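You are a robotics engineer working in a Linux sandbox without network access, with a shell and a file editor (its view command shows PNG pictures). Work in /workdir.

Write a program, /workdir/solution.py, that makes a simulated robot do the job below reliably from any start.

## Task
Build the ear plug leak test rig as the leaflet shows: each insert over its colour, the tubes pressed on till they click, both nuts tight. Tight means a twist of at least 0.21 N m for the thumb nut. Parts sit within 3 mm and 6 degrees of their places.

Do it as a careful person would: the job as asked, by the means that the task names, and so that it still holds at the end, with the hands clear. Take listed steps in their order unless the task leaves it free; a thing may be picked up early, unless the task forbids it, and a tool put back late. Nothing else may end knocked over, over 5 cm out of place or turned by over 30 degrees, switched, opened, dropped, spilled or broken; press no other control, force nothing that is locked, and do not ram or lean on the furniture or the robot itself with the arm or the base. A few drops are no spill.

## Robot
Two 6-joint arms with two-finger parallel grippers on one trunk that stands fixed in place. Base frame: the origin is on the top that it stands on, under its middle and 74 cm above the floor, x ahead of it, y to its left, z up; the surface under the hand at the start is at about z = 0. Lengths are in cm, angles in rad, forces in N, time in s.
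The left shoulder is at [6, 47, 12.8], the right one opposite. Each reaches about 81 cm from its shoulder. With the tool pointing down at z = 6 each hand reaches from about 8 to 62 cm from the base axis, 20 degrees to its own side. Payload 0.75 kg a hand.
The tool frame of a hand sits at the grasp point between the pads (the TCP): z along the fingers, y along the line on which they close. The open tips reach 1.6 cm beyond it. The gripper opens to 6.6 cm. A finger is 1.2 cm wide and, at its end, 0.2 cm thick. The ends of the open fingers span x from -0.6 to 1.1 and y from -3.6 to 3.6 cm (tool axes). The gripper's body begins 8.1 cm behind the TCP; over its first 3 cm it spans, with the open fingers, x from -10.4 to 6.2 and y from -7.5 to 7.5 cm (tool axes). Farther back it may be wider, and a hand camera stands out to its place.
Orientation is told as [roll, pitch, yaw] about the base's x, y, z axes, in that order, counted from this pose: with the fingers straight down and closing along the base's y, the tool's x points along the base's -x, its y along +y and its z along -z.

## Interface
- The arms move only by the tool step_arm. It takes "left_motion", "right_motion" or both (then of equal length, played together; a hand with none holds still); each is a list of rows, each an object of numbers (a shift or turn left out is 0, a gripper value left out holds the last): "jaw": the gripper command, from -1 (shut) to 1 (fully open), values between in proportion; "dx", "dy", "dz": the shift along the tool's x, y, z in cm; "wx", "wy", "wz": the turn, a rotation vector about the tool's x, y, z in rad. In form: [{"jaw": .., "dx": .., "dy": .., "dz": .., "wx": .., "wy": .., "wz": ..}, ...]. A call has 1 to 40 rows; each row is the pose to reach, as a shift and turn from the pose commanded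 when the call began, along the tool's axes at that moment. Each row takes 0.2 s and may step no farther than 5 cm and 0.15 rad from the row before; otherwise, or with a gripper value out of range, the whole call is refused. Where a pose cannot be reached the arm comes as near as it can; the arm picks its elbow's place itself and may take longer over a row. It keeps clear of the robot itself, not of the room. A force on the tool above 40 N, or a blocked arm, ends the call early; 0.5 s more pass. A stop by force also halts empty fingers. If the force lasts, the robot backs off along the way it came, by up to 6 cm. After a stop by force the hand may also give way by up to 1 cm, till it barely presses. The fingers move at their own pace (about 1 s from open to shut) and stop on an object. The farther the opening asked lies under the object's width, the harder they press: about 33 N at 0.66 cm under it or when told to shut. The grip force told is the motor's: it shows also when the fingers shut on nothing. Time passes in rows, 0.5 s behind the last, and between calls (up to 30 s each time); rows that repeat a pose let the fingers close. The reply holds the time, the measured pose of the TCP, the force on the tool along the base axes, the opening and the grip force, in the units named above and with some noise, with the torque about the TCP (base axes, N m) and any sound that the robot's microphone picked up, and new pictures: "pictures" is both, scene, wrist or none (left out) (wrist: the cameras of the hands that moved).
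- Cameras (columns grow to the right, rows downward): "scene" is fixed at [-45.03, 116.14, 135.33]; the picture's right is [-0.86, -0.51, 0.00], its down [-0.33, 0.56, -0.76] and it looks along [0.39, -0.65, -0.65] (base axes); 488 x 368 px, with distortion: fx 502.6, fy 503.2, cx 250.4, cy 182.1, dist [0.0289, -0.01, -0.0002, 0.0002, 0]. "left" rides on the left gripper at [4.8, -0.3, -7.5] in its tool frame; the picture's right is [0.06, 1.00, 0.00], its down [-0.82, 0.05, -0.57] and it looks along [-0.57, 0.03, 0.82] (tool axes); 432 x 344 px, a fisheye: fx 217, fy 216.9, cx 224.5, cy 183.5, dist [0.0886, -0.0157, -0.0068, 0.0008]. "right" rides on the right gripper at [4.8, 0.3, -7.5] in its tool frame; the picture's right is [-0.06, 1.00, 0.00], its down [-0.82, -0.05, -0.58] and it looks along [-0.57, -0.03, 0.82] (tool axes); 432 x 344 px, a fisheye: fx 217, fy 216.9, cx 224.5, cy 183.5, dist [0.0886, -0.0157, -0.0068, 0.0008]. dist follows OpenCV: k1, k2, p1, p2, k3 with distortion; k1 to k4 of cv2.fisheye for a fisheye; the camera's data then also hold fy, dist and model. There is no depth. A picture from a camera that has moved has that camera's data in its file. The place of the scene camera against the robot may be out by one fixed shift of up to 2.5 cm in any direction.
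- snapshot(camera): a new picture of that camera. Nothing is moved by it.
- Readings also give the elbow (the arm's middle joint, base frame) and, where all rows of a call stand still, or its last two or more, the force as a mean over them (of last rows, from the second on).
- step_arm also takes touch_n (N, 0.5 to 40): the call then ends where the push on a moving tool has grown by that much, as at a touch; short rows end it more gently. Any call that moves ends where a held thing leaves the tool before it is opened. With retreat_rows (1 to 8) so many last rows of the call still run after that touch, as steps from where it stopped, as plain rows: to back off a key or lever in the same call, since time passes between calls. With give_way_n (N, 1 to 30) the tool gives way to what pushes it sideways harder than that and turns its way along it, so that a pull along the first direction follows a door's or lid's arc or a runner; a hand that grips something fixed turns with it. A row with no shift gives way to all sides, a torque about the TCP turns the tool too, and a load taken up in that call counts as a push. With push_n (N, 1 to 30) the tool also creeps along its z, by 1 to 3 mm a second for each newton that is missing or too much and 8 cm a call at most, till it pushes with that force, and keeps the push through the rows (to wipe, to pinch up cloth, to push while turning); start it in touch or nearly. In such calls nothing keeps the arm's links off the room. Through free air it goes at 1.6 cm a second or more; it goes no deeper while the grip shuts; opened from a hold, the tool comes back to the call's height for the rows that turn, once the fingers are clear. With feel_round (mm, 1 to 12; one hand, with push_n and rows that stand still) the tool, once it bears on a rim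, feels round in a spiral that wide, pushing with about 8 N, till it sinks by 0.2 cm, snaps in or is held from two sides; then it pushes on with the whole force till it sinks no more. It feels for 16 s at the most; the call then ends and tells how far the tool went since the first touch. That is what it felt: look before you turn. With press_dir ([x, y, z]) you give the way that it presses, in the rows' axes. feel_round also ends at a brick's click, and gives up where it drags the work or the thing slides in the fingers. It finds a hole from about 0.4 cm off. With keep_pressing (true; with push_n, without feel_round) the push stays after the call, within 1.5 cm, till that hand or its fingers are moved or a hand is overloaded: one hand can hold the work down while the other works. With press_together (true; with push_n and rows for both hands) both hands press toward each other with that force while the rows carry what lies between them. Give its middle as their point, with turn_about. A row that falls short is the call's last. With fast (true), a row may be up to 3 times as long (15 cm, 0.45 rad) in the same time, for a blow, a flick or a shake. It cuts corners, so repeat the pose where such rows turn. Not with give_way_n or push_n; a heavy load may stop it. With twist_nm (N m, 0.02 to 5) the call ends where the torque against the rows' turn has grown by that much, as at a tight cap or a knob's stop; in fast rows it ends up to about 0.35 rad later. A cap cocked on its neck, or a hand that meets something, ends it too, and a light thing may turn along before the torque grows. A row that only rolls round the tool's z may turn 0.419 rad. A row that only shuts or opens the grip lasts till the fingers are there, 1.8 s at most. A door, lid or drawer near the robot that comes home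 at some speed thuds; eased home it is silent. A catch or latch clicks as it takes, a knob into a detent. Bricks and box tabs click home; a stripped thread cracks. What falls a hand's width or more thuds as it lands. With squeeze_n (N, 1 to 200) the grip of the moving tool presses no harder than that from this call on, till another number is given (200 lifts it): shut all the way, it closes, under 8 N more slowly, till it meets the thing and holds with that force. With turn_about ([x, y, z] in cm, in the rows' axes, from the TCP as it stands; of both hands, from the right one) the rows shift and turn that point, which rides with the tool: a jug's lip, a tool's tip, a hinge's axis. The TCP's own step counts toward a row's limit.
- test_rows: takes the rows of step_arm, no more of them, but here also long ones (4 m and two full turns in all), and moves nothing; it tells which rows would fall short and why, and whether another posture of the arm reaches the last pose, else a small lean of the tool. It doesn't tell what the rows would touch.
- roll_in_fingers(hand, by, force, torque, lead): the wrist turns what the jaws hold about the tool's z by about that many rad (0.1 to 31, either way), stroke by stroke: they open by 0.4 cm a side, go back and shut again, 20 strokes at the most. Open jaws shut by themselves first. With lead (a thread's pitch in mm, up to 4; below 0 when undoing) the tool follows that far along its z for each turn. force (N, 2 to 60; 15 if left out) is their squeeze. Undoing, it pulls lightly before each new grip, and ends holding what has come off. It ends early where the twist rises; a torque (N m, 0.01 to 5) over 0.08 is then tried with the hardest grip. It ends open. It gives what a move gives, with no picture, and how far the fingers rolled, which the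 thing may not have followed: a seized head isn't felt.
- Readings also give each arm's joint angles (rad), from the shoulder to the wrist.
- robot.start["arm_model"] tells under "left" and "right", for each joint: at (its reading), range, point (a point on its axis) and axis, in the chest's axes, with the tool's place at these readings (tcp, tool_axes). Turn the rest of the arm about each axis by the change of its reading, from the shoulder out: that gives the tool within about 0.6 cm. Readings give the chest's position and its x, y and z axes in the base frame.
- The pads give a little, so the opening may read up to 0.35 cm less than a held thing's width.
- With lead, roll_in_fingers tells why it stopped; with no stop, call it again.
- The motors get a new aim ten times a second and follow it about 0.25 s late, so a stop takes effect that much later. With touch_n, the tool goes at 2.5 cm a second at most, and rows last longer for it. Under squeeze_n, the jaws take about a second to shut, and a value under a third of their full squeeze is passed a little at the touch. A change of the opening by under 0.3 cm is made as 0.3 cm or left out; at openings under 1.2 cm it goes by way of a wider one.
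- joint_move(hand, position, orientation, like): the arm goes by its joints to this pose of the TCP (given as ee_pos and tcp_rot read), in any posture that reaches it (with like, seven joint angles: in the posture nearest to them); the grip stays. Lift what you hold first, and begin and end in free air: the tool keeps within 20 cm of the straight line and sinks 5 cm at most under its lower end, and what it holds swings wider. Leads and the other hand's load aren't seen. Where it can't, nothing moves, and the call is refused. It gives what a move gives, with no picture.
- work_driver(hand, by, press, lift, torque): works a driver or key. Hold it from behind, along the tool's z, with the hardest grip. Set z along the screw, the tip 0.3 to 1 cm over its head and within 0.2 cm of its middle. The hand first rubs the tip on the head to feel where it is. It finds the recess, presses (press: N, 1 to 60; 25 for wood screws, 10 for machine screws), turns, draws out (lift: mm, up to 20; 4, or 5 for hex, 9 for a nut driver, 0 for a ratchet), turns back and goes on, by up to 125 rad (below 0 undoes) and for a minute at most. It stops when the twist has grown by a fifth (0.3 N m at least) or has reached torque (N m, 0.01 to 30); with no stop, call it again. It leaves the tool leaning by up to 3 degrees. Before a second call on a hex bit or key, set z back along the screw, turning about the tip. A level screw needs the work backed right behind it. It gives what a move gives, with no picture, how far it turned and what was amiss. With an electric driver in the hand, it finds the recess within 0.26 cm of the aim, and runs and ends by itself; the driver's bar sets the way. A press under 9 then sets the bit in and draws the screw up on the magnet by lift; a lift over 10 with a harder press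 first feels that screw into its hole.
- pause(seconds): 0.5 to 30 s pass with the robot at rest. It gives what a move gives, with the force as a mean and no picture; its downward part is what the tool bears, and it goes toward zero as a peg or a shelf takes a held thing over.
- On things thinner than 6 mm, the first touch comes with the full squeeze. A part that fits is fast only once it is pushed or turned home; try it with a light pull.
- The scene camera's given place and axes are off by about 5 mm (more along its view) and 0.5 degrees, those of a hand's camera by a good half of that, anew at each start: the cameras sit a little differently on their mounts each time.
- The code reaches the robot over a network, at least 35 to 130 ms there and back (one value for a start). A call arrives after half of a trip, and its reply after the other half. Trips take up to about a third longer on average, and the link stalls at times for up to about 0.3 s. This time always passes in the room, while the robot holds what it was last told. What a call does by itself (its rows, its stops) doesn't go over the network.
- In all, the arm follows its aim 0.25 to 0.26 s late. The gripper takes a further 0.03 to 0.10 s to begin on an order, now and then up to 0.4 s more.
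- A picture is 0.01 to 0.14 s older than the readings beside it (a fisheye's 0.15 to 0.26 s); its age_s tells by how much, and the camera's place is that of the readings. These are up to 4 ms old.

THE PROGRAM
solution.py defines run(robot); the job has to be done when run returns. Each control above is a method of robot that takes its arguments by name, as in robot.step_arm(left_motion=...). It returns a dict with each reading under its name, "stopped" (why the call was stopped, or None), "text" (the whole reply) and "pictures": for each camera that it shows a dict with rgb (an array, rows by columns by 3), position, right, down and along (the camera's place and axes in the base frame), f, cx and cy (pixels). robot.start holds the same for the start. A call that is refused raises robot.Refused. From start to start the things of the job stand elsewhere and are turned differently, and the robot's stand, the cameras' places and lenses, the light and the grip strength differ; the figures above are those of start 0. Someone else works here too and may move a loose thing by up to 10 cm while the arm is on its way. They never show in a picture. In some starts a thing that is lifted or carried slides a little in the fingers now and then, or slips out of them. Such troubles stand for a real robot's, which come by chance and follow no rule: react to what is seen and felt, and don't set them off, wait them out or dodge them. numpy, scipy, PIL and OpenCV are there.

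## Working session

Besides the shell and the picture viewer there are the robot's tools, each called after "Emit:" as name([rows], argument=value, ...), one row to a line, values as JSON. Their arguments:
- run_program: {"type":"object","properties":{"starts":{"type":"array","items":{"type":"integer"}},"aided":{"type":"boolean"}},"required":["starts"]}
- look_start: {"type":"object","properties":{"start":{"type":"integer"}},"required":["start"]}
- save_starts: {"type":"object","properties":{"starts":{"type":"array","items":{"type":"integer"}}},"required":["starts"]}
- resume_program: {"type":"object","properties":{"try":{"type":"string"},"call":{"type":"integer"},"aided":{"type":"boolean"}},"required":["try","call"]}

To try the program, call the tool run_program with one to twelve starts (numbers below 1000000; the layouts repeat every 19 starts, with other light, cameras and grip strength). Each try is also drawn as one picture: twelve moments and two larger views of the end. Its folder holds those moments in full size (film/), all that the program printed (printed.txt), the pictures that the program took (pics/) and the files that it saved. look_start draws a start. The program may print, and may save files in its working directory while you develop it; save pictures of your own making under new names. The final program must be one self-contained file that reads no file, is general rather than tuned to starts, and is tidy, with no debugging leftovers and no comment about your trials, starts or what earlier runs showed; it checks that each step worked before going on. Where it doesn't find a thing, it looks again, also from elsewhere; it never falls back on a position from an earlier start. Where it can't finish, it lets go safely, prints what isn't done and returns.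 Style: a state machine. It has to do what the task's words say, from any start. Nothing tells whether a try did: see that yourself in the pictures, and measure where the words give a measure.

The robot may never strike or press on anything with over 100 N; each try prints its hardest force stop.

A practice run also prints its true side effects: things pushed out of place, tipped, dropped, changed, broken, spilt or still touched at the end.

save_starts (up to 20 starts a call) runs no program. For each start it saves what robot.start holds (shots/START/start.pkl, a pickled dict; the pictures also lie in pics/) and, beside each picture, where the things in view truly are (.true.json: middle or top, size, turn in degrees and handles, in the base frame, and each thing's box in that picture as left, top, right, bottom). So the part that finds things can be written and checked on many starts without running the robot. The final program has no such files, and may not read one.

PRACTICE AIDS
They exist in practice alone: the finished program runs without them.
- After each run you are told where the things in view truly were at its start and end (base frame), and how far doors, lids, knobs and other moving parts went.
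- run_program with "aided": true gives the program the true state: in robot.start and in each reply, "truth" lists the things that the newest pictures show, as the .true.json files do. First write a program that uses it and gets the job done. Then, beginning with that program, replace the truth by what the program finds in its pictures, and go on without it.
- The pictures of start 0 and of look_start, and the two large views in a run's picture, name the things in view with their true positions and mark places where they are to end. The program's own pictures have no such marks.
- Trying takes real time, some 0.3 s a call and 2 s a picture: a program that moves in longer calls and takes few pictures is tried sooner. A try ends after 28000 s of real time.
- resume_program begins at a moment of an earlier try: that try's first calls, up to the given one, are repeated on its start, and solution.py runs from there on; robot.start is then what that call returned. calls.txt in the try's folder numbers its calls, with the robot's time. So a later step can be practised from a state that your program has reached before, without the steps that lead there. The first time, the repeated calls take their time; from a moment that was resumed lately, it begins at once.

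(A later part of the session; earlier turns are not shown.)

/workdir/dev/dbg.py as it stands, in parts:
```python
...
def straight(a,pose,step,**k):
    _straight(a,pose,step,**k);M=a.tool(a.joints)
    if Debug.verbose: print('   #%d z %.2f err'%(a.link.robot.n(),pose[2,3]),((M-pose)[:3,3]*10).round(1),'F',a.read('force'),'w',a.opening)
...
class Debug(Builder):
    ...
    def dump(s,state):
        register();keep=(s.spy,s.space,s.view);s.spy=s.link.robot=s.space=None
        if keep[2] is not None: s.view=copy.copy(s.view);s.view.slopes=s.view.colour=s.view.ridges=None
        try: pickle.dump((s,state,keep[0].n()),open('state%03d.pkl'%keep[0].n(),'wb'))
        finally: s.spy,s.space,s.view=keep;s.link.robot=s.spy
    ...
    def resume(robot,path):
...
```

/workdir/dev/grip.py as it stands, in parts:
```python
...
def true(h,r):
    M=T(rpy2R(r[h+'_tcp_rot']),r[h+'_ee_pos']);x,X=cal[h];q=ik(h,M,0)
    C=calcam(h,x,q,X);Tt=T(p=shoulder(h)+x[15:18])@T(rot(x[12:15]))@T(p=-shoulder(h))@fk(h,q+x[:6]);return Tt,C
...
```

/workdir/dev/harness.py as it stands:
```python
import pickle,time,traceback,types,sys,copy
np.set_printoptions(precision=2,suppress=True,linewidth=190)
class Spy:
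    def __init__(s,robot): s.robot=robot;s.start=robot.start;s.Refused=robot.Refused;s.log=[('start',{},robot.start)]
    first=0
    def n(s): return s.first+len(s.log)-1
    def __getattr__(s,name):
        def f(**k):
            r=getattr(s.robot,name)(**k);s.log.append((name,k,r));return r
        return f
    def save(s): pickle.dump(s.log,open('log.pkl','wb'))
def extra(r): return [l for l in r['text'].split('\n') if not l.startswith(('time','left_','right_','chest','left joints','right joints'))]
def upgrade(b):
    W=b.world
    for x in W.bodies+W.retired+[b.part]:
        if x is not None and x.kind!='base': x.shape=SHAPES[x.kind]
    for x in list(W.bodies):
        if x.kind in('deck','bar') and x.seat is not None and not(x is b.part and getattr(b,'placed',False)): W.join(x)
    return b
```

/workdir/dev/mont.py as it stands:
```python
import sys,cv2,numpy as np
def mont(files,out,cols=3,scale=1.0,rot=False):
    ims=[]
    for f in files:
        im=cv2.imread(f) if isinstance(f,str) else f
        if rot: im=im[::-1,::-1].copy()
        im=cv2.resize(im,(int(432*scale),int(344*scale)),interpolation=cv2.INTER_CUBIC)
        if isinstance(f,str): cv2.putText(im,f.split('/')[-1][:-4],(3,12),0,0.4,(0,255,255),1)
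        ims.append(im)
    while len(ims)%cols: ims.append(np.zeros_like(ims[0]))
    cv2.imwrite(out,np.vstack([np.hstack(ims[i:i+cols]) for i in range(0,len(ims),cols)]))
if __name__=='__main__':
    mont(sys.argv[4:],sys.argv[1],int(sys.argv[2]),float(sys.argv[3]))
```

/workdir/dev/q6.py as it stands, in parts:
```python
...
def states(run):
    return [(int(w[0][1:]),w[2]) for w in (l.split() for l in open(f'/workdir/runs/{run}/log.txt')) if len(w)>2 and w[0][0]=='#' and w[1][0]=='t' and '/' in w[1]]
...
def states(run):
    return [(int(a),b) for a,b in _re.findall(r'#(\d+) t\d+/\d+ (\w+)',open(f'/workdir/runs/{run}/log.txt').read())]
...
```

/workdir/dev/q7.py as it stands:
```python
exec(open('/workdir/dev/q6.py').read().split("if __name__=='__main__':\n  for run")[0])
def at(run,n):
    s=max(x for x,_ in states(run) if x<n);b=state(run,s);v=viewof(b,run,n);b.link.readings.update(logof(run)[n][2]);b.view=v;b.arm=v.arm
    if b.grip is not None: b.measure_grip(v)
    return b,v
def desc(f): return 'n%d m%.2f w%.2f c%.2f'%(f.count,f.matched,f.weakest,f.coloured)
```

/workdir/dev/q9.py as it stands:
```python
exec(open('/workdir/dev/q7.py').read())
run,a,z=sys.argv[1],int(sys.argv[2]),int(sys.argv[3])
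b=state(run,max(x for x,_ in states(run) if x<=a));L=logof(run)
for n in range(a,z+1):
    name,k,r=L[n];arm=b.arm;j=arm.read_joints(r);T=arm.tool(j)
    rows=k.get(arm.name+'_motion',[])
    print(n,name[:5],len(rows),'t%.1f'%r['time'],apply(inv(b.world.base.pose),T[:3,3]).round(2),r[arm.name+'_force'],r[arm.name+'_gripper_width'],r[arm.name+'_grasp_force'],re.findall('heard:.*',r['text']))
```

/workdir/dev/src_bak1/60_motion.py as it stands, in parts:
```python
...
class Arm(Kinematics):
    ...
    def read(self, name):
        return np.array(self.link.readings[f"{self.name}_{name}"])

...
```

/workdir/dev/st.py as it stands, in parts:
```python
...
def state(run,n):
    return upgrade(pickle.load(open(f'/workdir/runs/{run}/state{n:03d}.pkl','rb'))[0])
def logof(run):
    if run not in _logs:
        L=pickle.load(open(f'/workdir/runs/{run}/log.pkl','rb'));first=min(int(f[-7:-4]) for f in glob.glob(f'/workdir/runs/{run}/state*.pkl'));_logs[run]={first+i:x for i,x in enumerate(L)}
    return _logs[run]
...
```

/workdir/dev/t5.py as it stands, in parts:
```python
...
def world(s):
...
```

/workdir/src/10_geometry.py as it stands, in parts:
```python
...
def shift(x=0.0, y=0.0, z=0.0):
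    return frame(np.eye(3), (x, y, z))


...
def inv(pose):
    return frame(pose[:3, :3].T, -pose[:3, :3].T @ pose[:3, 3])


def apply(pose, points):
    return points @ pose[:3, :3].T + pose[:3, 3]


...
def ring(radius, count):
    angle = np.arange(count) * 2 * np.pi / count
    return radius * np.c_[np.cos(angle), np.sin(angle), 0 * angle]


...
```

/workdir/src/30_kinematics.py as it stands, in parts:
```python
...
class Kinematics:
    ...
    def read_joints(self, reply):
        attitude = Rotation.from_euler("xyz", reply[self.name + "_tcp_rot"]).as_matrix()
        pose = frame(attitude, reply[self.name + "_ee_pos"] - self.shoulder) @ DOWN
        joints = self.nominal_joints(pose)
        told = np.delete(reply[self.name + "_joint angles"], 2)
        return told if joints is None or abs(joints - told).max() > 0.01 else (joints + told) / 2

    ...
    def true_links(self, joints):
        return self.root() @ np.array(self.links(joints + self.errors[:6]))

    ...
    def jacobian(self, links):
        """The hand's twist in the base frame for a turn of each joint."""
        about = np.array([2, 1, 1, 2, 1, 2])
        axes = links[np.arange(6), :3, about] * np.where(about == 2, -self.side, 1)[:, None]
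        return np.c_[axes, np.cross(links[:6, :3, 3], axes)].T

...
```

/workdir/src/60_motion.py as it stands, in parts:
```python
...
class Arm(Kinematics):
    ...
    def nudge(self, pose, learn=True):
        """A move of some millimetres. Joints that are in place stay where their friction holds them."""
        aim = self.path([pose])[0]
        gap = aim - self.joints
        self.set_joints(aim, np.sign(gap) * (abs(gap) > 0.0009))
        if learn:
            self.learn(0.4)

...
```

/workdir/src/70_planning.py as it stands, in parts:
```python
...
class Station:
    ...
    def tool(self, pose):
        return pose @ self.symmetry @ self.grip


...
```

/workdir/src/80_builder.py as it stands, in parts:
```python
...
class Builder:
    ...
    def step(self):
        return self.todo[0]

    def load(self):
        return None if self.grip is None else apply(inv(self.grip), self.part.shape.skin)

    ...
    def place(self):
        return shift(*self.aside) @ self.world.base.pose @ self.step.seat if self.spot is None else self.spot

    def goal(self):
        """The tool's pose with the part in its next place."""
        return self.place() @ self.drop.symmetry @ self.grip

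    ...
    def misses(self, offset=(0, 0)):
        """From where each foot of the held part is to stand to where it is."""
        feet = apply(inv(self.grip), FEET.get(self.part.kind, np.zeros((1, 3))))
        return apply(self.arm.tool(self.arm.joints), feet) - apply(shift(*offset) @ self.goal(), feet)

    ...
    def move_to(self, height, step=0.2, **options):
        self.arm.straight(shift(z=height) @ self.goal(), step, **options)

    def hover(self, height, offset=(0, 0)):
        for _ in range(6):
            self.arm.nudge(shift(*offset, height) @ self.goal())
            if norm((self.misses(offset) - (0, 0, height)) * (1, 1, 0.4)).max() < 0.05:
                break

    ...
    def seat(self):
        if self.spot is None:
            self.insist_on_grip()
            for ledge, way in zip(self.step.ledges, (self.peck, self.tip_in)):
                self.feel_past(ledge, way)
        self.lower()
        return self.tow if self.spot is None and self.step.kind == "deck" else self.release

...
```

```bash
cd /workdir; awk '{s=$1; sub(/#/,"",s); if (s+0>0) n=s+0; if (n>=296 && n<=400) print}' runs/053_start57/log.txt | cut -c1-170 | head -60
```

```text
   #306 step_arm  heard: snap
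   push 27 [-1.3 -0.1 -3. ] [ 1.9 -3.7 22.8] 2.54
#313 t790/895 advance fit the tube at x = -5.2
#313 t790/895 plan fit the tube at x = 0.0
#313 t790/895 look_ahead fit the tube at x = 0.0
#313 t790/897 choose fit the tube at x = 0.0
    left [45.67  7.52  1.55] cost 1.3 3.0 tilt 58 h 5.5 6.4 
#313 t790/902 approach fit the tube at x = 0.0
   #316 look ltt
#316 t802/911 grasp fit the tube at x = 0.0
   #324 look Blt grip d [-1.4  0.1 -0.1  1.1 -2.   0.1]
#324 t823/927 carry fit the tube at x = 0.0
   #326 look Bln miss [[-1.89, 0.66, 6.29]] Fz 2.3
#326 t833/938 arrive fit the tube at x = 0.0
   #328 look Bln miss [[-0.09, 1.24, 6.36]] Fz -2.2
#328 t837/943 seat fit the tube at x = 0.0
   #336 look Bltn UNSEEN miss [[-0.22, -0.89, 0.34]] Fz -1.6
SETBACK Setback (fit the tube at x = 0.0): the part does not show in the hand
#336 t849/959 recover fit the tube at x = 0.0
   #338 look Bln grip d [-1.   1.5 -0.  -0.4 -1.  -0.3] miss [[0.23, -0.67, 4.18]] Fz 2.1
#338 t856/973 plan fit the tube at x = 0.0
#338 t856/973 reroute fit the tube at x = 0.0
    left [45.68  7.52  1.55] cost 1.3 3.1 tilt 57 h 5.5 6.4 
#338 t856/974 carry fit the tube at x = 0.0
   #340 look Bln miss [[-0.17, -0.5, 6.19]] Fz 1.7
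#340 t862/982 arrive fit the tube at x = 0.0
   #342 look Bln miss [[-0.19, 1.35, 6.18]] Fz 0.4
#342 t866/987 seat fit the tube at x = 0.0
   #352 look Bltn miss [[0.59, -0.58, 0.49]] Fz 1.2
#353 t882/1008 release fit the tube at x = 0.0
   #360 look Blt
#360 t894/1019 plan fit the tube at x = 0.0
#360 t894/1019 check fit the tube at x = 0.0
#360 t894/1020 press fit the tube at x = 0.0
   #362 look Blt
   #375 step_arm  heard: snap
   push 24 [-0.5  0.5 -2.8] [-3.1  8.8 16.3] 2.54
#381 t932/1059 advance fit the tube at x = 0.0
#381 t932/1059 plan fit the tube at x = 5.2
#381 t932/1059 look_ahead fit the tube at x = 5.2
#381 t932/1060 choose fit the tube at x = 5.2
    right [45.35 -1.86  1.55] cost 1.6 0.8 tilt 68 h 5.5 5.5 [ 22.83 -32.83]
#381 t932/1065 approach fit the tube at x = 5.2
   #385 look l GONE tube
SETBACK Setback (fit the tube at x = 5.2): the part is not where it was
#385 t952/1079 recover fit the tube at x = 5.2
   #387 look l
#387 t956/1083 plan fit the tube at x = 5.2
#387 t956/1083 search fit the tube at x = 5.2
   #391 look Bl
   #395 look Bln
   #398 look Bln base d 0.8 0.1 -0.2
```

```bash
cd /workdir; awk '{s=$1; sub(/#/,"",s); if (s+0>0) n=s+0; if (n>=399 && n<=503) print}' runs/053_start57/log.txt | cut -c1-170 | head -70; ls runs/053_start57/v*.jpg | xargs -n1 basename | tr '\n' ' ' | cut -c1-1400
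```

```text
   #401 look Bl base d 0.7 0.2 -0.1
   #405 look Bl
#405 t1020/1133 plan fit the tube at x = 5.2
#405 t1020/1133 look_ahead fit the tube at x = 5.2
#405 t1020/1134 choose fit the tube at x = 5.2
    left [44.12  3.24  1.59] cost 1.2 0.7 tilt 79 h 5.5 5.5 [10.47 -7.7 ]
#405 t1020/1137 approach fit the tube at x = 5.2
   #408 look lt
#408 t1033/1145 grasp fit the tube at x = 5.2
   #416 look  grip d [ 0.1  0.1  0.4  0.3 -1.   0.2]
#416 t1053/1161 carry fit the tube at x = 5.2
#416 t1053/1161 arrive fit the tube at x = 5.2
   #419 look  miss [[-0.42, 1.43, 5.21]] Fz -1.5
#419 t1065/1174 seat fit the tube at x = 5.2
#425 t1080/1187 release fit the tube at x = 5.2
   #432 look t
#432 t1093/1196 plan fit the tube at x = 5.2
#432 t1093/1196 look_ahead fit the tube at x = 5.2
#432 t1093/1197 choose fit the tube at x = 5.2
    right [12.16 -4.14  1.55] cost 0.8 1.5 tilt -58 h 5.5 6.4 
#432 t1093/1198 approach fit the tube at x = 5.2
   #436 look Bt
#436 t1112/1210 grasp fit the tube at x = 5.2
   #444 look B
#444 t1132/1226 carry fit the tube at x = 5.2
   #446 look B base d 0.4 -0.2 -0.1
#446 t1142/1237 arrive fit the tube at x = 5.2
   #448 look Bl base d 0.6 0.1 -0.1 miss [[0.31, -0.74, 6.35]] Fz -2.8
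#448 t1148/1244 seat fit the tube at x = 5.2
   #459 look Bl base d 0.5 0.1 -0.1 miss [[0.65, -0.07, 0.44]] Fz -0.9
#460 t1164/1259 release fit the tube at x = 5.2
   #467 look Bl
#467 t1176/1270 plan fit the tube at x = 5.2
#467 t1176/1270 check fit the tube at x = 5.2
   #470 look Bln base d 0.2 -0.3 -0.0
   #473 look Bl
#473 t1197/1286 press fit the tube at x = 5.2
   #475 look Bl
SETBACK Setback (fit the tube at x = 5.2): the tube does not click
#488 t1224/1308 recover fit the tube at x = 5.2
   #490 look Bl
#490 t1228/1311 plan fit the tube at x = 5.2
#490 t1228/1311 check fit the tube at x = 5.2
   #493 look Bl
   #496 look Bl
   #499 look Bln
   #502 look Bl
SETBACK Setback (fit the tube at x = 5.2): the part is not in its place
#502 t1268/1344 recover fit the tube at x = 5.2
v041.jpg v049.jpg v051.jpg v053.jpg v065.jpg v073.jpg v076.jpg v084.jpg v086.jpg v088.jpg v099.jpg v107.jpg v114.jpg v120.jpg v125.jpg v130.jpg v135.jpg v153.jpg v157.jpg v165.jpg v167.jpg v169.jpg v178.jpg v186.jpg v189.jpg v197.jpg v199.jpg v201.jpg v208.jpg v216.jpg v220.jpg v228.jpg v230.jpg v232.jpg v244.jpg v252.jpg v256.jpg v265.jpg v267.jpg v269.jpg v281.jpg v289.jpg v292.jpg v316.jpg v324.jpg v326.jpg v328.jpg v336.jpg v338.jpg v340.jpg v342.jpg v352.jpg v360.jpg v362.jpg v385.jpg v387.jpg v391.jpg v395.jpg v398.jpg v401.jpg v405.jpg v408.jpg v416.jpg v419.jpg v432.jpg v436.jpg v444.jpg v446.jpg v448.jpg v459.jpg v467.jpg v470.jpg v473.jpg v475.jpg v490.jpg v493.jpg v496.jpg v499.jpg v502.jpg v504.jpg v507.jpg v515.jpg v517.jpg v519.jpg v531.jpg v539.jpg v542.jpg v545.jpg v547.jpg v564.jpg v567.jpg v570.jpg v573.jpg v576.jpg v578.jpg v581.jpg v589.jpg v591.jpg v593.jpg v605.jpg v613.jpg v616.jpg v619.jpg v621.jpg v638.jpg v641.jpg v644.jpg v647.jpg v650.jpg v652.jpg v655.jpg v663.jpg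 v665.jpg v667.jpg v676.jpg v684.jpg v686.jpg v703.jpg v706.jpg v709.jpg v712.jpg v715.jpg v717.jpg v721.jpg v729.jpg v731.jpg v732.jpg v734.jpg v736.jpg v745.jpg v753.jpg v756.jpg v759.jpg v762.jpg v765.jpg 
```

```bash
cd /workdir/runs/053_start57; python ../../dev/mont.py ../../dev/m.png 4 0.45 v216.jpg v252.jpg v292.jpg v336.jpg v352.jpg v360.jpg v362.jpg v395.jpg v436.jpg v446.jpg v448.jpg v459.jpg
```

```text
(no output)
```

View /workdir/dev/m.png

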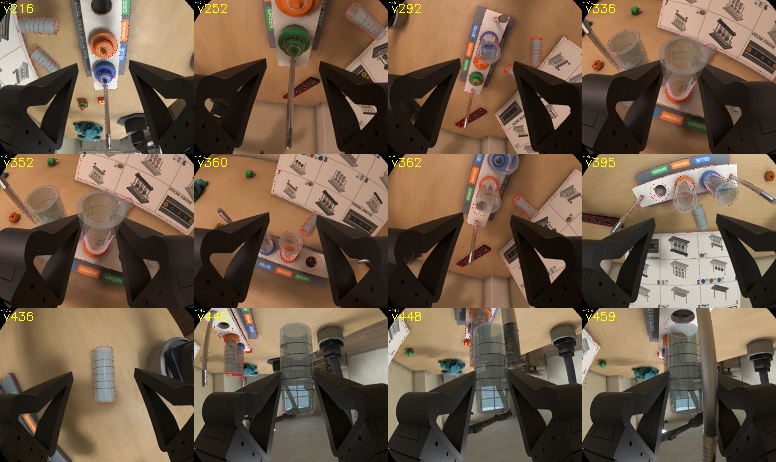

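```bash
cd /workdir; python dev/q9.py 053_start57 290 330 | cut -c1-150; cd runs/053_start57; python ../../dev/mont.py ../../dev/m.png 3 1.0 v292.jpg v324.jpg v326.jpg
```

```text
290 step_ 36 t752.1 [ 41.75 -10.36  27.97] [4.4, 1.4, 1.4] 4.84 0.1 []
291 step_ 0 t758.4 [ 41.76 -10.5   27.96] [3.4, 1.2, 1.4] 4.84 0.1 []
292 step_ 0 t760.0 [ 41.76 -10.5   27.96] [1.9, 0.9, 1.1] 4.84 0.0 []
293 step_ 0 t763.3 [ 41.76 -10.55  27.95] [4.2, -0.1, 0.9] 4.84 0.2 []
294 step_ 0 t766.0 [ 41.77 -10.55  27.98] [2.5, 0.6, 1.0] 4.84 0.0 []
295 joint 0 t766.9 [ 41.77 -10.55  27.98] [2.5, -0.4, 1.4] 4.84 0.0 []
296 joint 0 t767.7 [ 41.77 -10.55  27.98] [2.6, -0.5, 1.1] 4.84 0.1 []
297 joint 0 t768.6 [ 41.77 -10.56  27.98] [1.7, 0.3, 1.1] 4.84 0.1 []
298 step_ 0 t769.8 [ 41.77 -10.58  28.01] [1.9, -0.1, 0.8] 4.84 0.0 []
299 step_ 0 t771.1 [ 41.77 -10.58  28.01] [2.2, 0.0, 0.8] 4.84 0.0 []
300 step_ 0 t772.3 [ 41.77 -10.58  28.01] [2.4, 1.3, 1.2] 4.84 0.0 []
301 step_ 0 t773.6 [ 41.77 -10.59  28.02] [2.3, 1.3, 0.2] 4.84 0.1 []
302 step_ 0 t774.8 [ 41.77 -10.61  28.  ] [1.1, -0.3, 0.5] 4.84 0.1 []
303 step_ 0 t776.1 [ 41.77 -10.63  28.03] [2.4, -0.5, 0.9] 4.84 0.1 []
304 step_ 0 t777.3 [ 41.77 -10.63  28.03] [1.5, 0.5, 0.4] 4.84 0.1 []
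305 step_ 0 t778.5 [ 41.77 -10.63  28.03] [1.6, 0.8, 0.4] 4.84 0.0 []
306 step_ 0 t779.8 [ 41.77 -10.64  28.04] [2.1, 0.7, -0.2] 4.84 0.1 ['heard: snap']
307 step_ 0 t781.0 [ 41.77 -10.65  28.04] [0.1, 0.0, -0.3] 4.84 0.1 []
308 step_ 0 t782.3 [ 41.77 -10.65  28.04] [1.7, 0.8, 0.6] 4.84 0.1 []
309 step_ 0 t783.5 [ 41.77 -10.66  28.07] [1.5, -0.2, -0.4] 4.84 0.0 []
310 step_ 0 t784.8 [ 41.77 -10.67  28.07] [1.4, 0.3, -0.1] 4.84 0.1 []
311 step_ 0 t786.0 [ 41.77 -10.67  28.07] [1.4, 0.2, 0.1] 4.84 0.1 []
312 joint 0 t786.9 [ 41.78 -10.67  28.08] [1.2, 0.7, 0.8] 4.84 0.0 []
313 step_ 0 t789.5 [ 41.79 -10.67  28.09] [1.7, 0.4, 0.8] 4.84 0.0 []
314 step_ 0 t798.8 [ 41.78 -10.69  28.11] [1.4, -0.2, 0.3] 4.84 0.1 []
315 step_ 0 t800.1 [ 41.79 -10.69  28.11] [1.4, -0.5, 0.0] 4.84 0.0 []
316 step_ 0 t801.7 [ 41.79 -10.69  28.12] [0.3, 0.2, -0.5] 4.84 0.1 []
317 step_ 0 t804.2 [ 41.78 -10.7   28.13] [0.4, -0.5, -0.3] 4.84 0.0 []
318 step_ 0 t807.5 [ 41.8  -10.72  28.16] [2.2, -0.6, 0.2] 4.84 0.0 []
319 step_ 0 t810.5 [ 41.8  -10.72  28.16] [0.6, -0.7, -0.6] 4.84 0.0 []
320 step_ 0 t813.2 [ 41.8  -10.72  28.17] [0.9, 0.1, -0.1] 4.84 0.0 []
321 step_ 0 t815.7 [ 41.8  -10.72  28.17] [0.0, -0.6, 0.7] 4.84 0.1 []
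322 step_ 0 t817.9 [ 41.8  -10.72  28.17] [0.6, 0.6, 0.6] 4.84 0.1 []
323 step_ 0 t821.0 [ 41.8  -10.72  28.17] [1.1, 0.0, -0.3] 4.84 0.1 []
324 step_ 0 t822.6 [ 41.8  -10.73  28.18] [0.3, -0.1, -0.1] 4.84 0.0 []
325 step_ 0 t831.0 [ 41.8  -10.75  28.21] [0.8, 0.5, -0.3] 4.84 0.0 []
326 step_ 0 t832.7 [ 41.8  -10.75  28.21] [0.1, 0.1, -0.2] 4.84 0.1 []
327 step_ 0 t835.4 [ 41.8  -10.75  28.21] [0.7, -0.1, -0.8] 4.84 0.0 []
328 step_ 0 t837.1 [ 41.8  -10.75  28.2 ] [1.0, -1.8, -0.5] 4.84 0.1 []
329 step_ 0 t841.6 [ 41.8  -10.75  28.2 ] [1.1, -0.2, -0.2] 4.84 0.1 []
330 joint 0 t842.4 [ 41.8  -10.75  28.2 ] [-0.1, 0.0, 0.1] 4.84 0.0 []
```

View /workdir/dev/m.png

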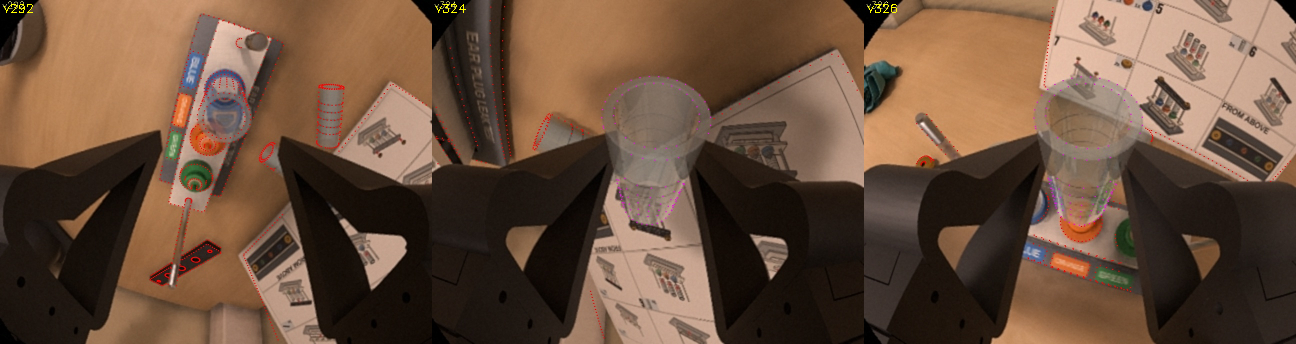

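```bash
cd /workdir; cat dev/q9.py; python dev/q9.py 053_start57 326 338 | cut -c1-150; cd runs/053_start57; python ../../dev/mont.py ../../dev/m.png 3 1.0 v328.jpg v336.jpg v338.jpg
```

```text
exec(open('/workdir/dev/q7.py').read())
run,a,z=sys.argv[1],int(sys.argv[2]),int(sys.argv[3])
b=state(run,max(x for x,_ in states(run) if x<=a));L=logof(run)
for n in range(a,z+1):
    name,k,r=L[n];arm=b.arm;j=arm.read_joints(r);T=arm.tool(j)
    rows=k.get(arm.name+'_motion',[])
    print(n,name[:5],len(rows),'t%.1f'%r['time'],apply(inv(b.world.base.pose),T[:3,3]).round(2),r[arm.name+'_force'],r[arm.name+'_gripper_width'],r[arm.name+'_grasp_force'],re.findall('heard:.*',r['text']))
326 step_ 5 t832.7 [ 0.06 -0.47 19.42] [1.4, -10.6, 2.3] 3.04 32.8 []
327 step_ 6 t835.4 [-0.05 -0.37 19.73] [2.1, -15.5, 1.6] 3.04 32.6 []
328 step_ 5 t837.1 [-0.01 -0.36 19.49] [-0.4, 2.7, -2.2] 3.04 33.1 []
329 step_ 14 t841.6 [ 0.09 -0.44 14.39] [0.4, -2.9, 2.0] 3.04 32.8 []
330 joint 0 t842.4 [ 0.13 -0.37 14.09] [-0.9, 6.8, -1.1] 3.04 33.0 []
331 joint 0 t843.3 [ 0.12 -0.34 14.16] [1.8, -7.7, -2.8] 3.04 32.9 []
332 joint 0 t844.2 [ 0.12 -0.4  14.17] [1.9, -11.8, -0.4] 3.04 32.8 []
333 joint 0 t845.1 [ 0.12 -0.35 14.23] [-0.3, -1.2, 0.1] 3.04 33.1 []
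334 joint 0 t846.0 [ 0.12 -0.34 13.53] [0.2, -3.1, 2.1] 3.0 32.6 []
335 joint 0 t846.9 [ 0.18 -0.39 13.38] [-2.0, 11.9, -1.5] 3.0 33.3 []
336 step_ 5 t848.6 [ 0.18 -0.36 13.48] [-1.4, 3.4, -1.6] 3.0 32.8 []
337 step_ 12 t854.4 [ 0.21 -0.34 17.1 ] [0.2, 1.9, -2.4] 3.0 33.5 []
338 step_ 5 t856.0 [ 0.18 -0.36 17.36] [0.1, -3.8, 2.1] 3.0 33.5 []
```

View /workdir/dev/m.png

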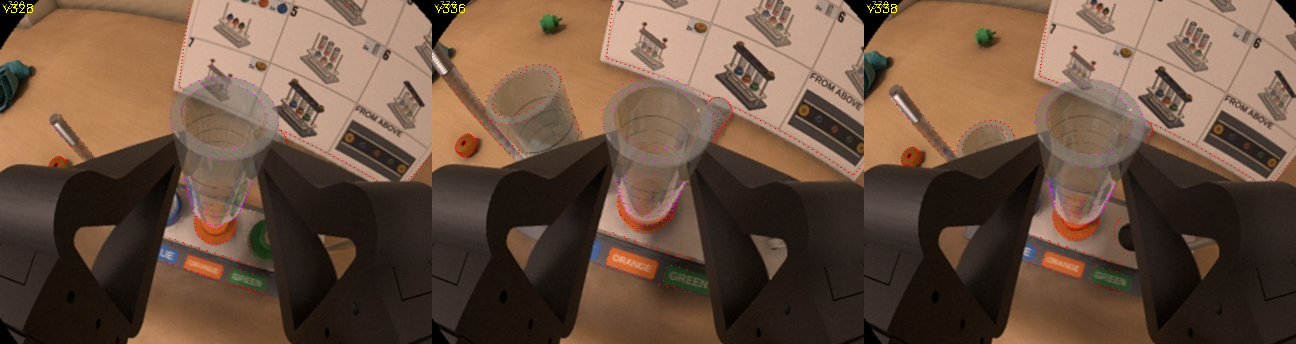

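```bash
cd /workdir; sed -n 1,12p dev/q6.py | cut -c1-220; cat > dev/x9.py <<'EOF'
def run(robot):
    L=pickle.load(open('/workdir/runs/053_start57/log.pkl','rb'))
    L=L if isinstance(L,dict) else dict(enumerate(L))
    def show(tag):
        r=robot.snapshot(camera='scene')
        print(tag,[(t['name'][-6:],t.get('middle'),t.get('turn')) for t in r['truth'] if any(k in t['name'] for k in ('insert','deck','base'))or t['name'].endswith('tube') and t['middle'][2]>5])
    r=robot.snapshot(camera='scene');print(r['truth'][0])
    show(329)
    for n in range(330,337):
        name,k,_=L[n];k=dict(k);k.pop('pictures',None);r=getattr(robot,name)(**k)
        print(n,r['left_ee_pos'],r['left_force'],r['left_gripper_width'],re.findall('heard:.*',r['text']));show(n)
EOF
grep -n "class Spy" -A22 dev/*.py | cut -c1-200 | head -40; cat dev/build.py | head -30
```

```text
exec(open('/workdir/dev/st.py').read())
def states(run):
    return [(int(w[0][1:]),w[2]) for w in (l.split() for l in open(f'/workdir/runs/{run}/log.txt')) if len(w)>2 and w[0][0]=='#' and w[1][0]=='t' and '/' in w[1]]
import re as _re
def states(run):
    return [(int(a),b) for a,b in _re.findall(r'#(\d+) t\d+/\d+ (\w+)',open(f'/workdir/runs/{run}/log.txt').read())]
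if __name__=='__main__':
  for run in sys.argv[1:]:
    S=states(run);L=logof(run)
    for (s,nm),(e,_) in zip(S,S[1:]):
        if nm not in('run_down','tighten'): continue
        b=state(run,s);o=[];ang=0;prev=None
dev/harness.py:3:class Spy:
dev/harness.py-4-    def __init__(s,robot): s.robot=robot;s.start=robot.start;s.Refused=robot.Refused;s.log=[('start',{},robot.start)]
dev/harness.py-5-    first=0
dev/harness.py-6-    def n(s): return s.first+len(s.log)-1
dev/harness.py-7-    def __getattr__(s,name):
dev/harness.py-8-        def f(**k):
dev/harness.py-9-            r=getattr(s.robot,name)(**k);s.log.append((name,k,r));return r
dev/harness.py-10-        return f
dev/harness.py-11-    def save(s): pickle.dump(s.log,open('log.pkl','wb'))
dev/harness.py-12-def extra(r): return [l for l in r['text'].split('\n') if not l.startswith(('time','left_','right_','chest','left joints','right joints'))]
dev/harness.py-13-def upgrade(b):
dev/harness.py-14-    W=b.world
dev/harness.py-15-    for x in W.bodies+W.retired+[b.part]:
dev/harness.py-16-        if x is not None and x.kind!='base': x.shape=SHAPES[x.kind]
dev/harness.py-17-    for x in list(W.bodies):
dev/harness.py-18-        if x.kind in('deck','bar') and x.seat is not None and not(x is b.part and getattr(b,'placed',False)): W.join(x)
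dev/harness.py-19-    return b
import sys,glob
src=''.join(open(f).read() for f in sorted(glob.glob('/workdir/src/[0-9]*.py'))).rstrip('\n')+'\n'
if len(sys.argv)>1: src+='\n\n'+open('/workdir/dev/harness.py').read()+''.join(open(f).read() for f in sys.argv[1:])
open('/workdir/solution.py','w').write(src)
print(src.count('\n'),'lines')
```

```bash
cd /workdir; python dev/build.py dev/x9.py; ls shots | head -3; python -c "
import json,glob;print(json.load(open(glob.glob('shots/*/pics/*scene.true.json')[0]))) " | cut -c1-600
```

```text
2115 lines
0
1
10
{'time_s': 0.0, 'things': [{'name': 'leak rig base', 'centre': [26.7, -7.0, 9.5], 'size': [23.6, 10.0, 19.0], 'yaw': -85.0, 'tilt': 0, 'foot_top_z': [0.0, 19.0], 'box': [205, 114, 282, 235]}, {'name': 'drip tray', 'centre': [21.4, 19.7, 1.3], 'size': [15.6, 4.4, 2.6], 'yaw': 89.0, 'tilt': 0, 'foot_top_z': [0.0, 2.6], 'box': [170, 249, 228, 317]}, {'name': 'deck plate', 'centre': [37.9, 25.2, 0.5], 'size': [22.4, 5.0, 1.0], 'yaw': -97.0, 'tilt': 0, 'foot_top_z': [0.0, 1.0], 'box': [78, 227, 172, 305]}, {'name': 'canal insert', 'centre': [39.2, -9.7, 2.2], 'size': [3.8, 3.8, 4.4], 'yaw': 59.0, '
```

```bash
cd /workdir; sed -i "s/t.get('middle'),t.get('turn'))/t['centre'],t['yaw'],t['tilt'])/; s/t\['middle'\]/t['centre']/; s/;print(r\['truth'\]\[0\])//" dev/x9.py; sed -i "s/r\['truth'\] if/(r['truth']['things'] if isinstance(r['truth'],dict) else r['truth']) if/" dev/x9.py; python dev/build.py dev/x9.py
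```

```text
2115 lines
```

Emit:
resume_program(try="053_start57", call=329, aided=true)

```text
start 57: the program ran to its end; ended at 850 s after 16 calls; force stops 0; side effects: leak tube0 is still touched; picture: runs/054_start57/film.png
truly, at the start (base frame, cm): leak rig base middle [32.3, -1.0, 9.5], turned -80.0 degrees; drip tray middle [17.8, 3.5, 1.3], turned -78.0 degrees; deck plate middle [35.0, 16.0, 0.5], turned 0.0 degrees; canal insert middle [6.1, -7.5, 2.2], turned -169.0 degrees; canal insert middle [27.0, -17.4, 2.2], turned -14.0 degrees; canal insert middle [36.4, 26.8, 2.2], turned -58.0 degrees; clamp bar middle [41.6, -35.2, 0.6], turned 74.0 degrees; water tube middle [45.5, 7.4, 1.5], turned 37.0 degrees; water tube middle [45.1, -2.0, 1.5], turned -97.0 degrees; water tube middle [17.5, -37.2, 1.5], turned 165.0 degrees; thumb nut middle [29.2, 24.5, 0.8], turned 117.0 degrees; thumb nut middle [12.8, 17.3, 0.8], turned -146.0 degrees; teal swim shirt middle [33.3, 62.0, 3.0], its own corners (two of the hem, then the upper outer ends) [[25.6, 64.1, 0.2], [32.2, 59.1, 0.5], [32.1, 53.4, 0.1], [27.8, 70.9, 0.1]], the middle of its top edge [43.2, 59.5, 0.9], 18% lying open
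truly, at the end (base frame, cm): leak rig base middle [32.3, -1.1, 9.5], turned -80.0 degrees; drip tray middle [32.2, -1.2, 2.9], turned -79.0 degrees; deck plate middle [32.2, -1.1, 6.1], turned 100.0 degrees; canal insert middle [31.4, 4.0, 7.8], turned 162.0 degrees; canal insert middle [32.2, -1.2, 7.8], turned 12.0 degrees; canal insert middle [47.8, -13.2, 2.2], turned 73.0 degrees; clamp bar middle [41.6, -35.2, 0.6], turned 74.0 degrees; water tube middle [32.2, -1.2, 12.3], turned -64.0 degrees; water tube middle [45.1, -2.0, 1.5], turned -97.0 degrees; water tube middle [31.4, 4.0, 11.8], turned -137.0 degrees; thumb nut middle [29.2, 24.5, 0.8], turned 117.0 degrees; thumb nut middle [12.8, 17.3, 0.8], turned -146.0 degrees; leak rig leaflet middle [60.4, -4.0, 13.3], turned -90.0 degrees
0), ('r tube', [32.2, -1.1, 13.2], -65.0, 180), ('r tube', [31.4, 4.1, 11.8], -135.0, 0)]
330 [31.55, -2.1, 15.19] [-1.2, 6.9, -0.3] 3.04 []
330 [('g base', [32.3, -1.1, 9.5], -80.0, 0), (' plate', [32.3, -1.0, 6.1], 100.0, 0), ('insert', [31.4, 4.1, 7.8], 164.0, 0), ('insert', [32.3, -1.0, 7.8], 0.0, 0), ('insert', [33.3, -6.2, 7.8], -72.0, 0), ('r tube', [32.2, -1.1, 12.9], -65.0, 179), ('r tube', [31.4, 4.1, 11.8], -135.0, 0)]
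331 [31.59, -2.12, 15.3] [1.9, -7.4, -1.0] 3.04 []
331 [('g base', [32.3, -1.1, 9.5], -80.0, 0), (' plate', [32.3, -1.0, 6.1], 100.0, 0), ('insert', [31.4, 4.1, 7.8], 164.0, 0), ('insert', [32.3, -1.1, 7.8], 0.0, 0), ('insert', [33.3, -6.2, 7.8], -72.0, 0), ('r tube', [32.3, -1.1, 13.2], -65.0, 180), ('r tube', [31.4, 4.1, 11.8], -135.0, 0)]
332 [31.58, -2.1, 15.47] [2.3, -13.4, -0.1] 3.04 []
332 [('g base', [32.3, -1.1, 9.5], -80.0, 0), (' plate', [32.3, -1.0, 6.1], 100.0, 0), ('insert', [31.4, 4.1, 7.8], 164.0, 0), ('insert', [32.3, -1.1, 7.8], 0.0, 0), ('insert', [33.3, -6.2, 7.8], -72.0, 0), ('r tube', [32.2, -1.1, 13.2], -65.0, 180), ('r tube', [31.4, 4.1, 11.8], -135.0, 0)]
333 [31.57, -2.13, 15.43] [0.9, -8.1, 1.3] 3.04 []
333 [('g base', [32.3, -1.1, 9.5], -80.0, 0), (' plate', [32.3, -1.0, 6.1], 100.0, 0), ('insert', [31.4, 4.1, 7.8], 164.0, 0), ('insert', [32.3, -1.1, 7.8], 0.0, 0), ('insert', [33.3, -6.2, 7.8], -72.0, 0), ('r tube', [32.3, -1.2, 13.0], -65.0, 180), ('r tube', [31.4, 4.1, 11.8], -135.0, 0)]
334 [31.53, -2.14, 14.5] [-0.6, 3.3, 1.2] 3.0 []
334 [('g base', [32.3, -1.1, 9.5], -80.0, 0), (' plate', [32.2, -1.1, 6.1], 100.0, 0), ('insert', [31.4, 4.0, 7.8], 162.0, 0), ('insert', [32.2, -1.1, 7.8], 13.0, 0), ('insert', [49.4, -8.9, 1.9], -92.0, 101), ('r tube', [32.2, -1.2, 12.2], -64.0, 180), ('r tube', [31.4, 4.0, 11.8], -137.0, 0)]
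335 [31.53, -2.14, 14.45] [0.0, 5.4, 0.3] 3.0 []
335 [('g base', [32.3, -1.1, 9.5], -80.0, 0), (' plate', [32.2, -1.1, 6.1], 100.0, 0), ('insert', [31.4, 4.0, 7.8], 162.0, 0), ('insert', [32.2, -1.1, 7.8], 13.0, 0), ('insert', [47.8, -13.2, 2.2], 73.0, 0), ('r tube', [32.2, -1.2, 12.2], -64.0, 180), ('r tube', [31.4, 4.0, 11.8], -137.0, 0)]
336 [31.56, -2.15, 14.52] [-0.1, 3.0, -1.6] 3.0 []
336 [('g base', [32.3, -1.1, 9.5], -80.0, 0), (' plate', [32.2, -1.1, 6.1], 100.0, 0), ('insert', [31.4, 4.0, 7.8], 162.0, 0), ('insert', [32.2, -1.2, 7.8], 12.0, 0), ('insert', [47.8, -13.2, 2.2], 73.0, 0), ('r tube', [32.2, -1.2, 12.3], -64.0, 180), ('r tube', [31.4, 4.0, 11.8], -137.0, 0)]
```

```bash
cd /workdir; cat > /tmp/a.py <<'EOF'
exec(open('dev/q7.py').read())
run='053_start57';L=logof(run);b=state(run,328);arm=b.arms[0]
np.set_printoptions(suppress=True,linewidth=200)
j0=arm.read_joints(L[329][2]);print(j0.round(3), 'sag',(arm.sag*1000).round(1).tolist())
J=arm.jacobian(arm.true_links(j0))
P=b.world.base.pose
def foot(j): return apply(inv(P)@arm.tool(j)@inv(b.grip),np.zeros(3))
print('dz per mrad (mm)',[round((foot(j0+0.001*e)-foot(j0))[2]*10,2) for e in np.eye(6)])
for n in range(329,337):
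    name,k,r=L[n];j=arm.read_joints(r)
    c=np.delete(np.array(k['like']),2) if 'like' in k else None
    print(n,'read',((j-j0)*1000).round(0),'cmd',None if c is None else ((c-j0)*1000).round(0),'foot',foot(j).round(2),None if c is None else foot(c).round(2))
EOF
python /tmp/a.py
```

```text
[ 1.4   0.85  0.8  -1.03  1.72 -1.32] sag [[2.0, -0.5, -8.6, -7.0, 1.8, -6.8], [-0.5, 1.9, -3.8, -1.1, 0.2, -0.9]]
dz per mrad (mm) [np.float64(-0.0), np.float64(-0.52), np.float64(-0.26), np.float64(-0.17), np.float64(0.04), np.float64(0.0)]
329 read [0. 0. 0. 0. 0. 0.] cmd None foot [ 0.04 -0.19  9.27] None
330 read [-0.  8. -2. -6.  0. -0.] cmd [  0.   5. -16. -17.   3.   2.] foot [ 0.04 -0.09  8.97] [0.26 0.07 9.68]
331 read [-0.  7. -1. -7.  0.  1.] cmd [ -0. -47.  -7. -12.   3.   3.] foot [ 0.04 -0.05  9.04] [ 0.22 -0.02 12.15]
332 read [-0.  6. -3. -1.  1.  2.] cmd [ -0. -47.  -3.  -6.  -2.   7.] foot [ 0.06 -0.15  9.05] [ 0.3  -0.09 11.94]
333 read [-0.  6. -1. -7. -0. 13.] cmd [ -0. -20.   3. -16.  -6.  12.] foot [ 0.1  -0.05  9.11] [ 0.26  0.09 10.53]
334 read [  0.   8.  19.  -6. -14.  19.] cmd [ -0.   7.  10.  -6. -11.  16.] foot [ 0.04 -0.05  8.41] [ 0.14 -0.04  8.71]
335 read [ 0. 17.  5. -2. -7. 17.] cmd [-0.  8. -7. -6. -5. 14.] foot [ 0.11 -0.12  8.26] [ 0.3  -0.07  9.1 ]
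336 read [-0. 17.  3. -4. -5. 13.] cmd None foot [ 0.09 -0.09  8.36] None
```

```bash
cd /workdir; cat > dev/q10.py <<'EOF'
exec(open('/workdir/dev/q7.py').read())
import glob,gc
np.set_printoptions(suppress=True,linewidth=200)
out=[]
for run in sorted(glob.glob('/workdir/runs/'+sys.argv[1]+'_*')):
    run=run.split('/')[-1];S=states(run);L=logof(run)
    for (s,nm),(e,_) in zip(S,S[1:]):
        if nm!='seat': continue
        try: b=state(run,s)
        except Exception: continue
        if b.spot is not None or b.grip is None: continue
        arm=b.arm;P=b.place()
        foot=lambda j:apply(inv(P)@arm.tool(j)@inv(b.grip),np.zeros(3))
        rec=[]
        for n in range(s+1,e+1):
            name,k,r=L[n];j=arm.read_joints(r)
            rec.append((name,'pictures' in k,j,np.delete(np.array(k['like']),2) if 'like' in k else None,foot(j),np.array(r[arm.name+'_force']),r[arm.name+'_gripper_width']))
        out.append(dict(run=run,s=s,kind=b.part.kind,x=b.step.seat[0,3],rec=rec,cost=b.drop.cost))
    del L;gc.collect()
pickle.dump(out,open('/workdir/dev/seats_%s.pkl'%sys.argv[1],'wb'))
EOF
python dev/q10.py 053; python dev/q10.py 047; cat > /tmp/b.py <<'EOF'
import pickle,numpy as np
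D=pickle.load(open('dev/seats_053.pkl','rb'))+pickle.load(open('dev/seats_047.pkl','rb'))
for kind in ('tube','insert','nut','tray'):
    R=[]
    for d in D:
        if d['kind']!=kind: continue
        r=d['rec'];dz=[r[i][4][2]-r[i-1][4][2] for i in range(1,len(r)) if r[i][0]=='joint_move']
        if dz: R.append((r[0][2][1],r[0][2][2],-min(dz),sum(x[1] for x in r),len(dz),d['cost']))
    R=np.array(R);print(kind,len(R))
    for lo,hi in ((-9,0.3),(0.3,0.45),(0.45,0.6),(0.6,0.75),(0.75,9)):
        m=(R[:,0]>=lo)&(R[:,0]<hi)
        if m.any(): print('  sh %.2f n%d jump med %.2f max'%(lo,m.sum(),np.median(R[m,2])),np.sort(R[m,2])[-4:].round(2),'pecks %.1f'%R[m,3].mean(),R[m,3].max(),'nudges %.1f'%R[m,4].mean(),'cost %.1f'%R[m,5].mean())
EOF
python /tmp/b.py
```

```text
tube 74
  sh -9.00 n22 jump med 0.39 max [0.51 0.52 0.57 0.62] pecks 1.0 1.0 nudges 7.9 cost 1.5
  sh 0.30 n10 jump med 0.42 max [0.44 0.45 0.53 0.56] pecks 1.1 2.0 nudges 8.4 cost 1.7
  sh 0.45 n17 jump med 0.37 max [0.49 0.57 0.57 0.61] pecks 1.3 3.0 nudges 9.5 cost 1.7
  sh 0.60 n15 jump med 0.40 max [0.43 0.43 0.48 0.48] pecks 1.0 1.0 nudges 6.8 cost 1.8
  sh 0.75 n10 jump med 0.38 max [0.41 0.44 0.44 0.7 ] pecks 1.0 1.0 nudges 7.8 cost 2.2
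insert 72
  sh -9.00 n1 jump med 0.39 max [0.39] pecks 1.0 1.0 nudges 8.0 cost 2.6
  sh 0.30 n20 jump med 0.39 max [0.45 0.46 0.51 0.7 ] pecks 1.1 2.0 nudges 8.2 cost 2.9
  sh 0.45 n25 jump med 0.37 max [0.48 0.56 0.59 0.6 ] pecks 1.2 5.0 nudges 8.7 cost 2.9
  sh 0.60 n20 jump med 0.47 max [0.69 0.74 0.77 0.78] pecks 1.1 2.0 nudges 8.9 cost 3.1
  sh 0.75 n6 jump med 0.48 max [0.47 0.49 0.68 0.93] pecks 1.0 1.0 nudges 7.8 cost 3.1
nut 46
  sh -9.00 n13 jump med 0.36 max [0.51 0.54 0.55 0.71] pecks 1.9 11.0 nudges 12.2 cost 1.2
  sh 0.30 n13 jump med 0.40 max [0.46 0.47 0.5  0.64] pecks 1.5 2.0 nudges 9.7 cost 1.2
  sh 0.45 n12 jump med 0.42 max [0.48 0.54 0.59 0.6 ] pecks 1.4 6.0 nudges 9.4 cost 1.5
  sh 0.60 n8 jump med 0.54 max [0.64 0.65 0.74 0.99] pecks 2.4 10.0 nudges 15.0 cost 1.7
tray 24
  sh 0.30 n3 jump med 0.45 max [0.4  0.45 0.48] pecks 1.0 1.0 nudges 10.0 cost 1.6
  sh 0.45 n13 jump med 0.43 max [0.49 0.49 0.52 0.58] pecks 1.2 2.0 nudges 9.6 cost 1.6
  sh 0.60 n8 jump med 0.46 max [0.48 0.53 0.59 0.66] pecks 1.1 2.0 nudges 11.0 cost 1.6
```

```bash
cd /workdir; cat > dev/x9.py <<'EOF'
MODE='slow'
def run(robot):
    b,st=Debug.resume(robot,'/workdir/runs/053_start57/state328.pkl');arm=b.arm;ledge=0.9
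    def truth():
        r=robot.snapshot(camera='scene');T=r['truth']['things'] if isinstance(r['truth'],dict) else r['truth']
        I=[t for t in T if 'insert' in t['name']]
        return [t['centre'][2] for t in T if 'tube' in t['name'] and t['centre'][2]>5][0],[int(t['yaw']) for t in I],any(abs(t['centre'][2]-7.8)>0.15 for t in I) or len(I)<3
    b.move_to(ledge+0.6,0.6)
    for k,offset in enumerate(np.vstack([ring(0.1,8),ring(0.15,8),ring(0.22,8)])[:,:2]):
        b.hover(ledge+0.35,offset);m0=b.misses()[0]
        if MODE=='slow': arm.straight(shift(*offset,ledge-0.45)@b.goal(),0.1,learn=False)
        else: arm.nudge(shift(*offset,ledge-0.45)@b.goal(),learn=False)
        m=b.misses()[0];z,yaws,gone=truth()
        print(k,(m0*10).round(0),(m*10).round(0),'F',arm.read('force').round(0),arm.opening,z,yaws)
        if gone: print('GONE');break
        b.move_to(ledge+0.6,0.2)
EOF
python dev/build.py dev/dbg.py dev/x9.py
```

```text
2214 lines
```

Emit:
resume_program(try="053_start57", call=328, aided=true)

```text
start 57: the program ran to its end; ended at 1067 s after 150 calls; force stops 0; side effects: leak tube0 is still touched; picture: runs/055_start57/film.png
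truly, at the start (base frame, cm): leak rig base middle [32.3, -1.0, 9.5], turned -80.0 degrees; drip tray middle [17.8, 3.5, 1.3], turned -78.0 degrees; deck plate middle [35.0, 16.0, 0.5], turned 0.0 degrees; canal insert middle [6.1, -7.5, 2.2], turned -169.0 degrees; canal insert middle [27.0, -17.4, 2.2], turned -14.0 degrees; canal insert middle [36.4, 26.8, 2.2], turned -58.0 degrees; clamp bar middle [41.6, -35.2, 0.6], turned 74.0 degrees; water tube middle [45.5, 7.4, 1.5], turned 37.0 degrees; water tube middle [45.1, -2.0, 1.5], turned -97.0 degrees; water tube middle [17.5, -37.2, 1.5], turned 165.0 degrees; thumb nut middle [29.2, 24.5, 0.8], turned 117.0 degrees; thumb nut middle [12.8, 17.3, 0.8], turned -146.0 degrees; teal swim shirt middle [33.3, 62.0, 3.0], its own corners (two of the hem, then the upper outer ends) [[25.6, 64.1, 0.2], [32.2, 59.1, 0.5], [32.1, 53.4, 0.1], [27.8, 70.9, 0.1]], the middle of its top edge [43.2, 59.5, 0.9], 18% lying open
truly, at the end (base frame, cm): leak rig base middle [32.3, -1.1, 9.5], turned -80.0 degrees; drip tray middle [32.2, -1.2, 2.9], turned -79.0 degrees; deck plate middle [32.3, -1.0, 6.1], turned 100.0 degrees; canal insert middle [31.3, 4.1, 7.8], turned 164.0 degrees; canal insert middle [32.3, -1.0, 7.8], turned -2.0 degrees; canal insert middle [33.2, -6.2, 7.8], turned -72.0 degrees; clamp bar middle [41.6, -35.2, 0.6], turned 74.0 degrees; water tube middle [32.0, -1.1, 13.6], turned -64.0 degrees; water tube middle [45.1, -2.0, 1.5], turned -97.0 degrees; water tube middle [31.3, 4.1, 11.8], turned -135.0 degrees; thumb nut middle [29.2, 24.5, 0.8], turned 117.0 degrees; thumb nut middle [12.8, 17.3, 0.8], turned -146.0 degrees; leak rig leaflet middle [60.4, -4.0, 13.3], turned -90.0 degrees
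0 [ 1. -0. 13.] [ 1. -0.  9.] F [ 1. -3.  2.] 3.04 12.9 [164, 0, -72]
1 [ 1.  1. 12.] [1. 1. 3.] F [-0.  2.  2.] 3.04 12.3 [164, 0, -72]
2 [ 0.  1. 12.] [-0.  2.  2.] F [ 1. -3.  1.] 3.04 12.2 [164, 0, -72]
3 [-1.  1. 13.] [-1.  1.  3.] F [ 1. -1.  2.] 3.04 12.4 [164, -1, -72]
4 [-1.  0. 13.] [-0.  0.  4.] F [ 0. -2.  2.] 3.04 12.4 [164, -1, -72]
5 [-1. -1. 12.] [-1. -0.  0.] F [ 0. -5.  2.] 3.04 12.1 [164, -1, -72]
6 [ 0. -1. 13.] [ 0. -2. 10.] F [-0. -9. 12.] 3.04 13.0 [164, -1, -72]
7 [ 1. -1. 12.] [ 1. -2. 10.] F [ -1. -11.  11.] 3.04 13.0 [164, -1, -72]
8 [ 2.  0. 14.] [1. 1. 4.] F [ 0. -3.  2.] 3.04 12.4 [164, -1, -72]
9 [ 1.  1. 13.] [1. 0. 4.] F [ 1. -0.  2.] 3.04 12.5 [164, -1, -72]
10 [-0.  1. 12.] [-0.  2.  4.] F [ 1. -2.  3.] 3.04 12.4 [164, -1, -72]
11 [-1.  1. 12.] [-1.  2.  4.] F [  1. -10.   0.] 3.04 12.4 [164, -1, -72]
12 [-2. -0. 13.] [-2. -0. 10.] F [-2.  9.  5.] 3.04 13.0 [164, -1, -72]
13 [-1. -1. 13.] [-2. -2.  9.] F [-1. -6. 12.] 3.04 13.0 [164, -1, -72]
14 [ 0. -2. 11.] [-1. -2.  9.] F [  0. -12.   8.] 3.04 13.0 [164, -1, -72]
15 [ 1. -1. 13.] [ 1. -1.  9.] F [ -1. -10.  12.] 3.04 13.0 [164, -1, -72]
16 [ 3.  0. 12.] [ 2. -1. 10.] F [-0. -5.  8.] 3.04 13.0 [164, -1, -72]
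17 [ 1.  2. 12.] [1. 2. 3.] F [-1.  4.  1.] 3.04 12.3 [164, -1, -72]
18 [ 1.  1. 13.] [-1.  2.  4.] F [ 0. -6.  2.] 3.04 12.4 [164, -1, -72]
19 [-2.  2. 12.] [-1.  1. 10.] F [-0. -5.  8.] 3.04 13.0 [164, -1, -72]
20 [-2. -0. 12.] [-2. -1. 10.] F [ -1. -12.  11.] 3.04 13.0 [164, -1, -72]
21 [-1. -2. 13.] [-2. -2. 10.] F [-2. -1.  9.] 3.04 13.0 [164, -1, -72]
22 [ 0. -2. 12.] [-1. -2.  9.] F [-1. -5. 11.] 3.0 13.0 [164, -1, -72]
23 [ 2. -2. 12.] [-0. -4. 10.] F [ -0. -10.  14.] 3.0 13.0 [164, -1, -72]
```

```bash
cd /workdir; sed -i "s/^MODE='slow'/MODE='fast'/" dev/x9.py; python dev/build.py dev/dbg.py dev/x9.py
```

```text
2214 lines
```

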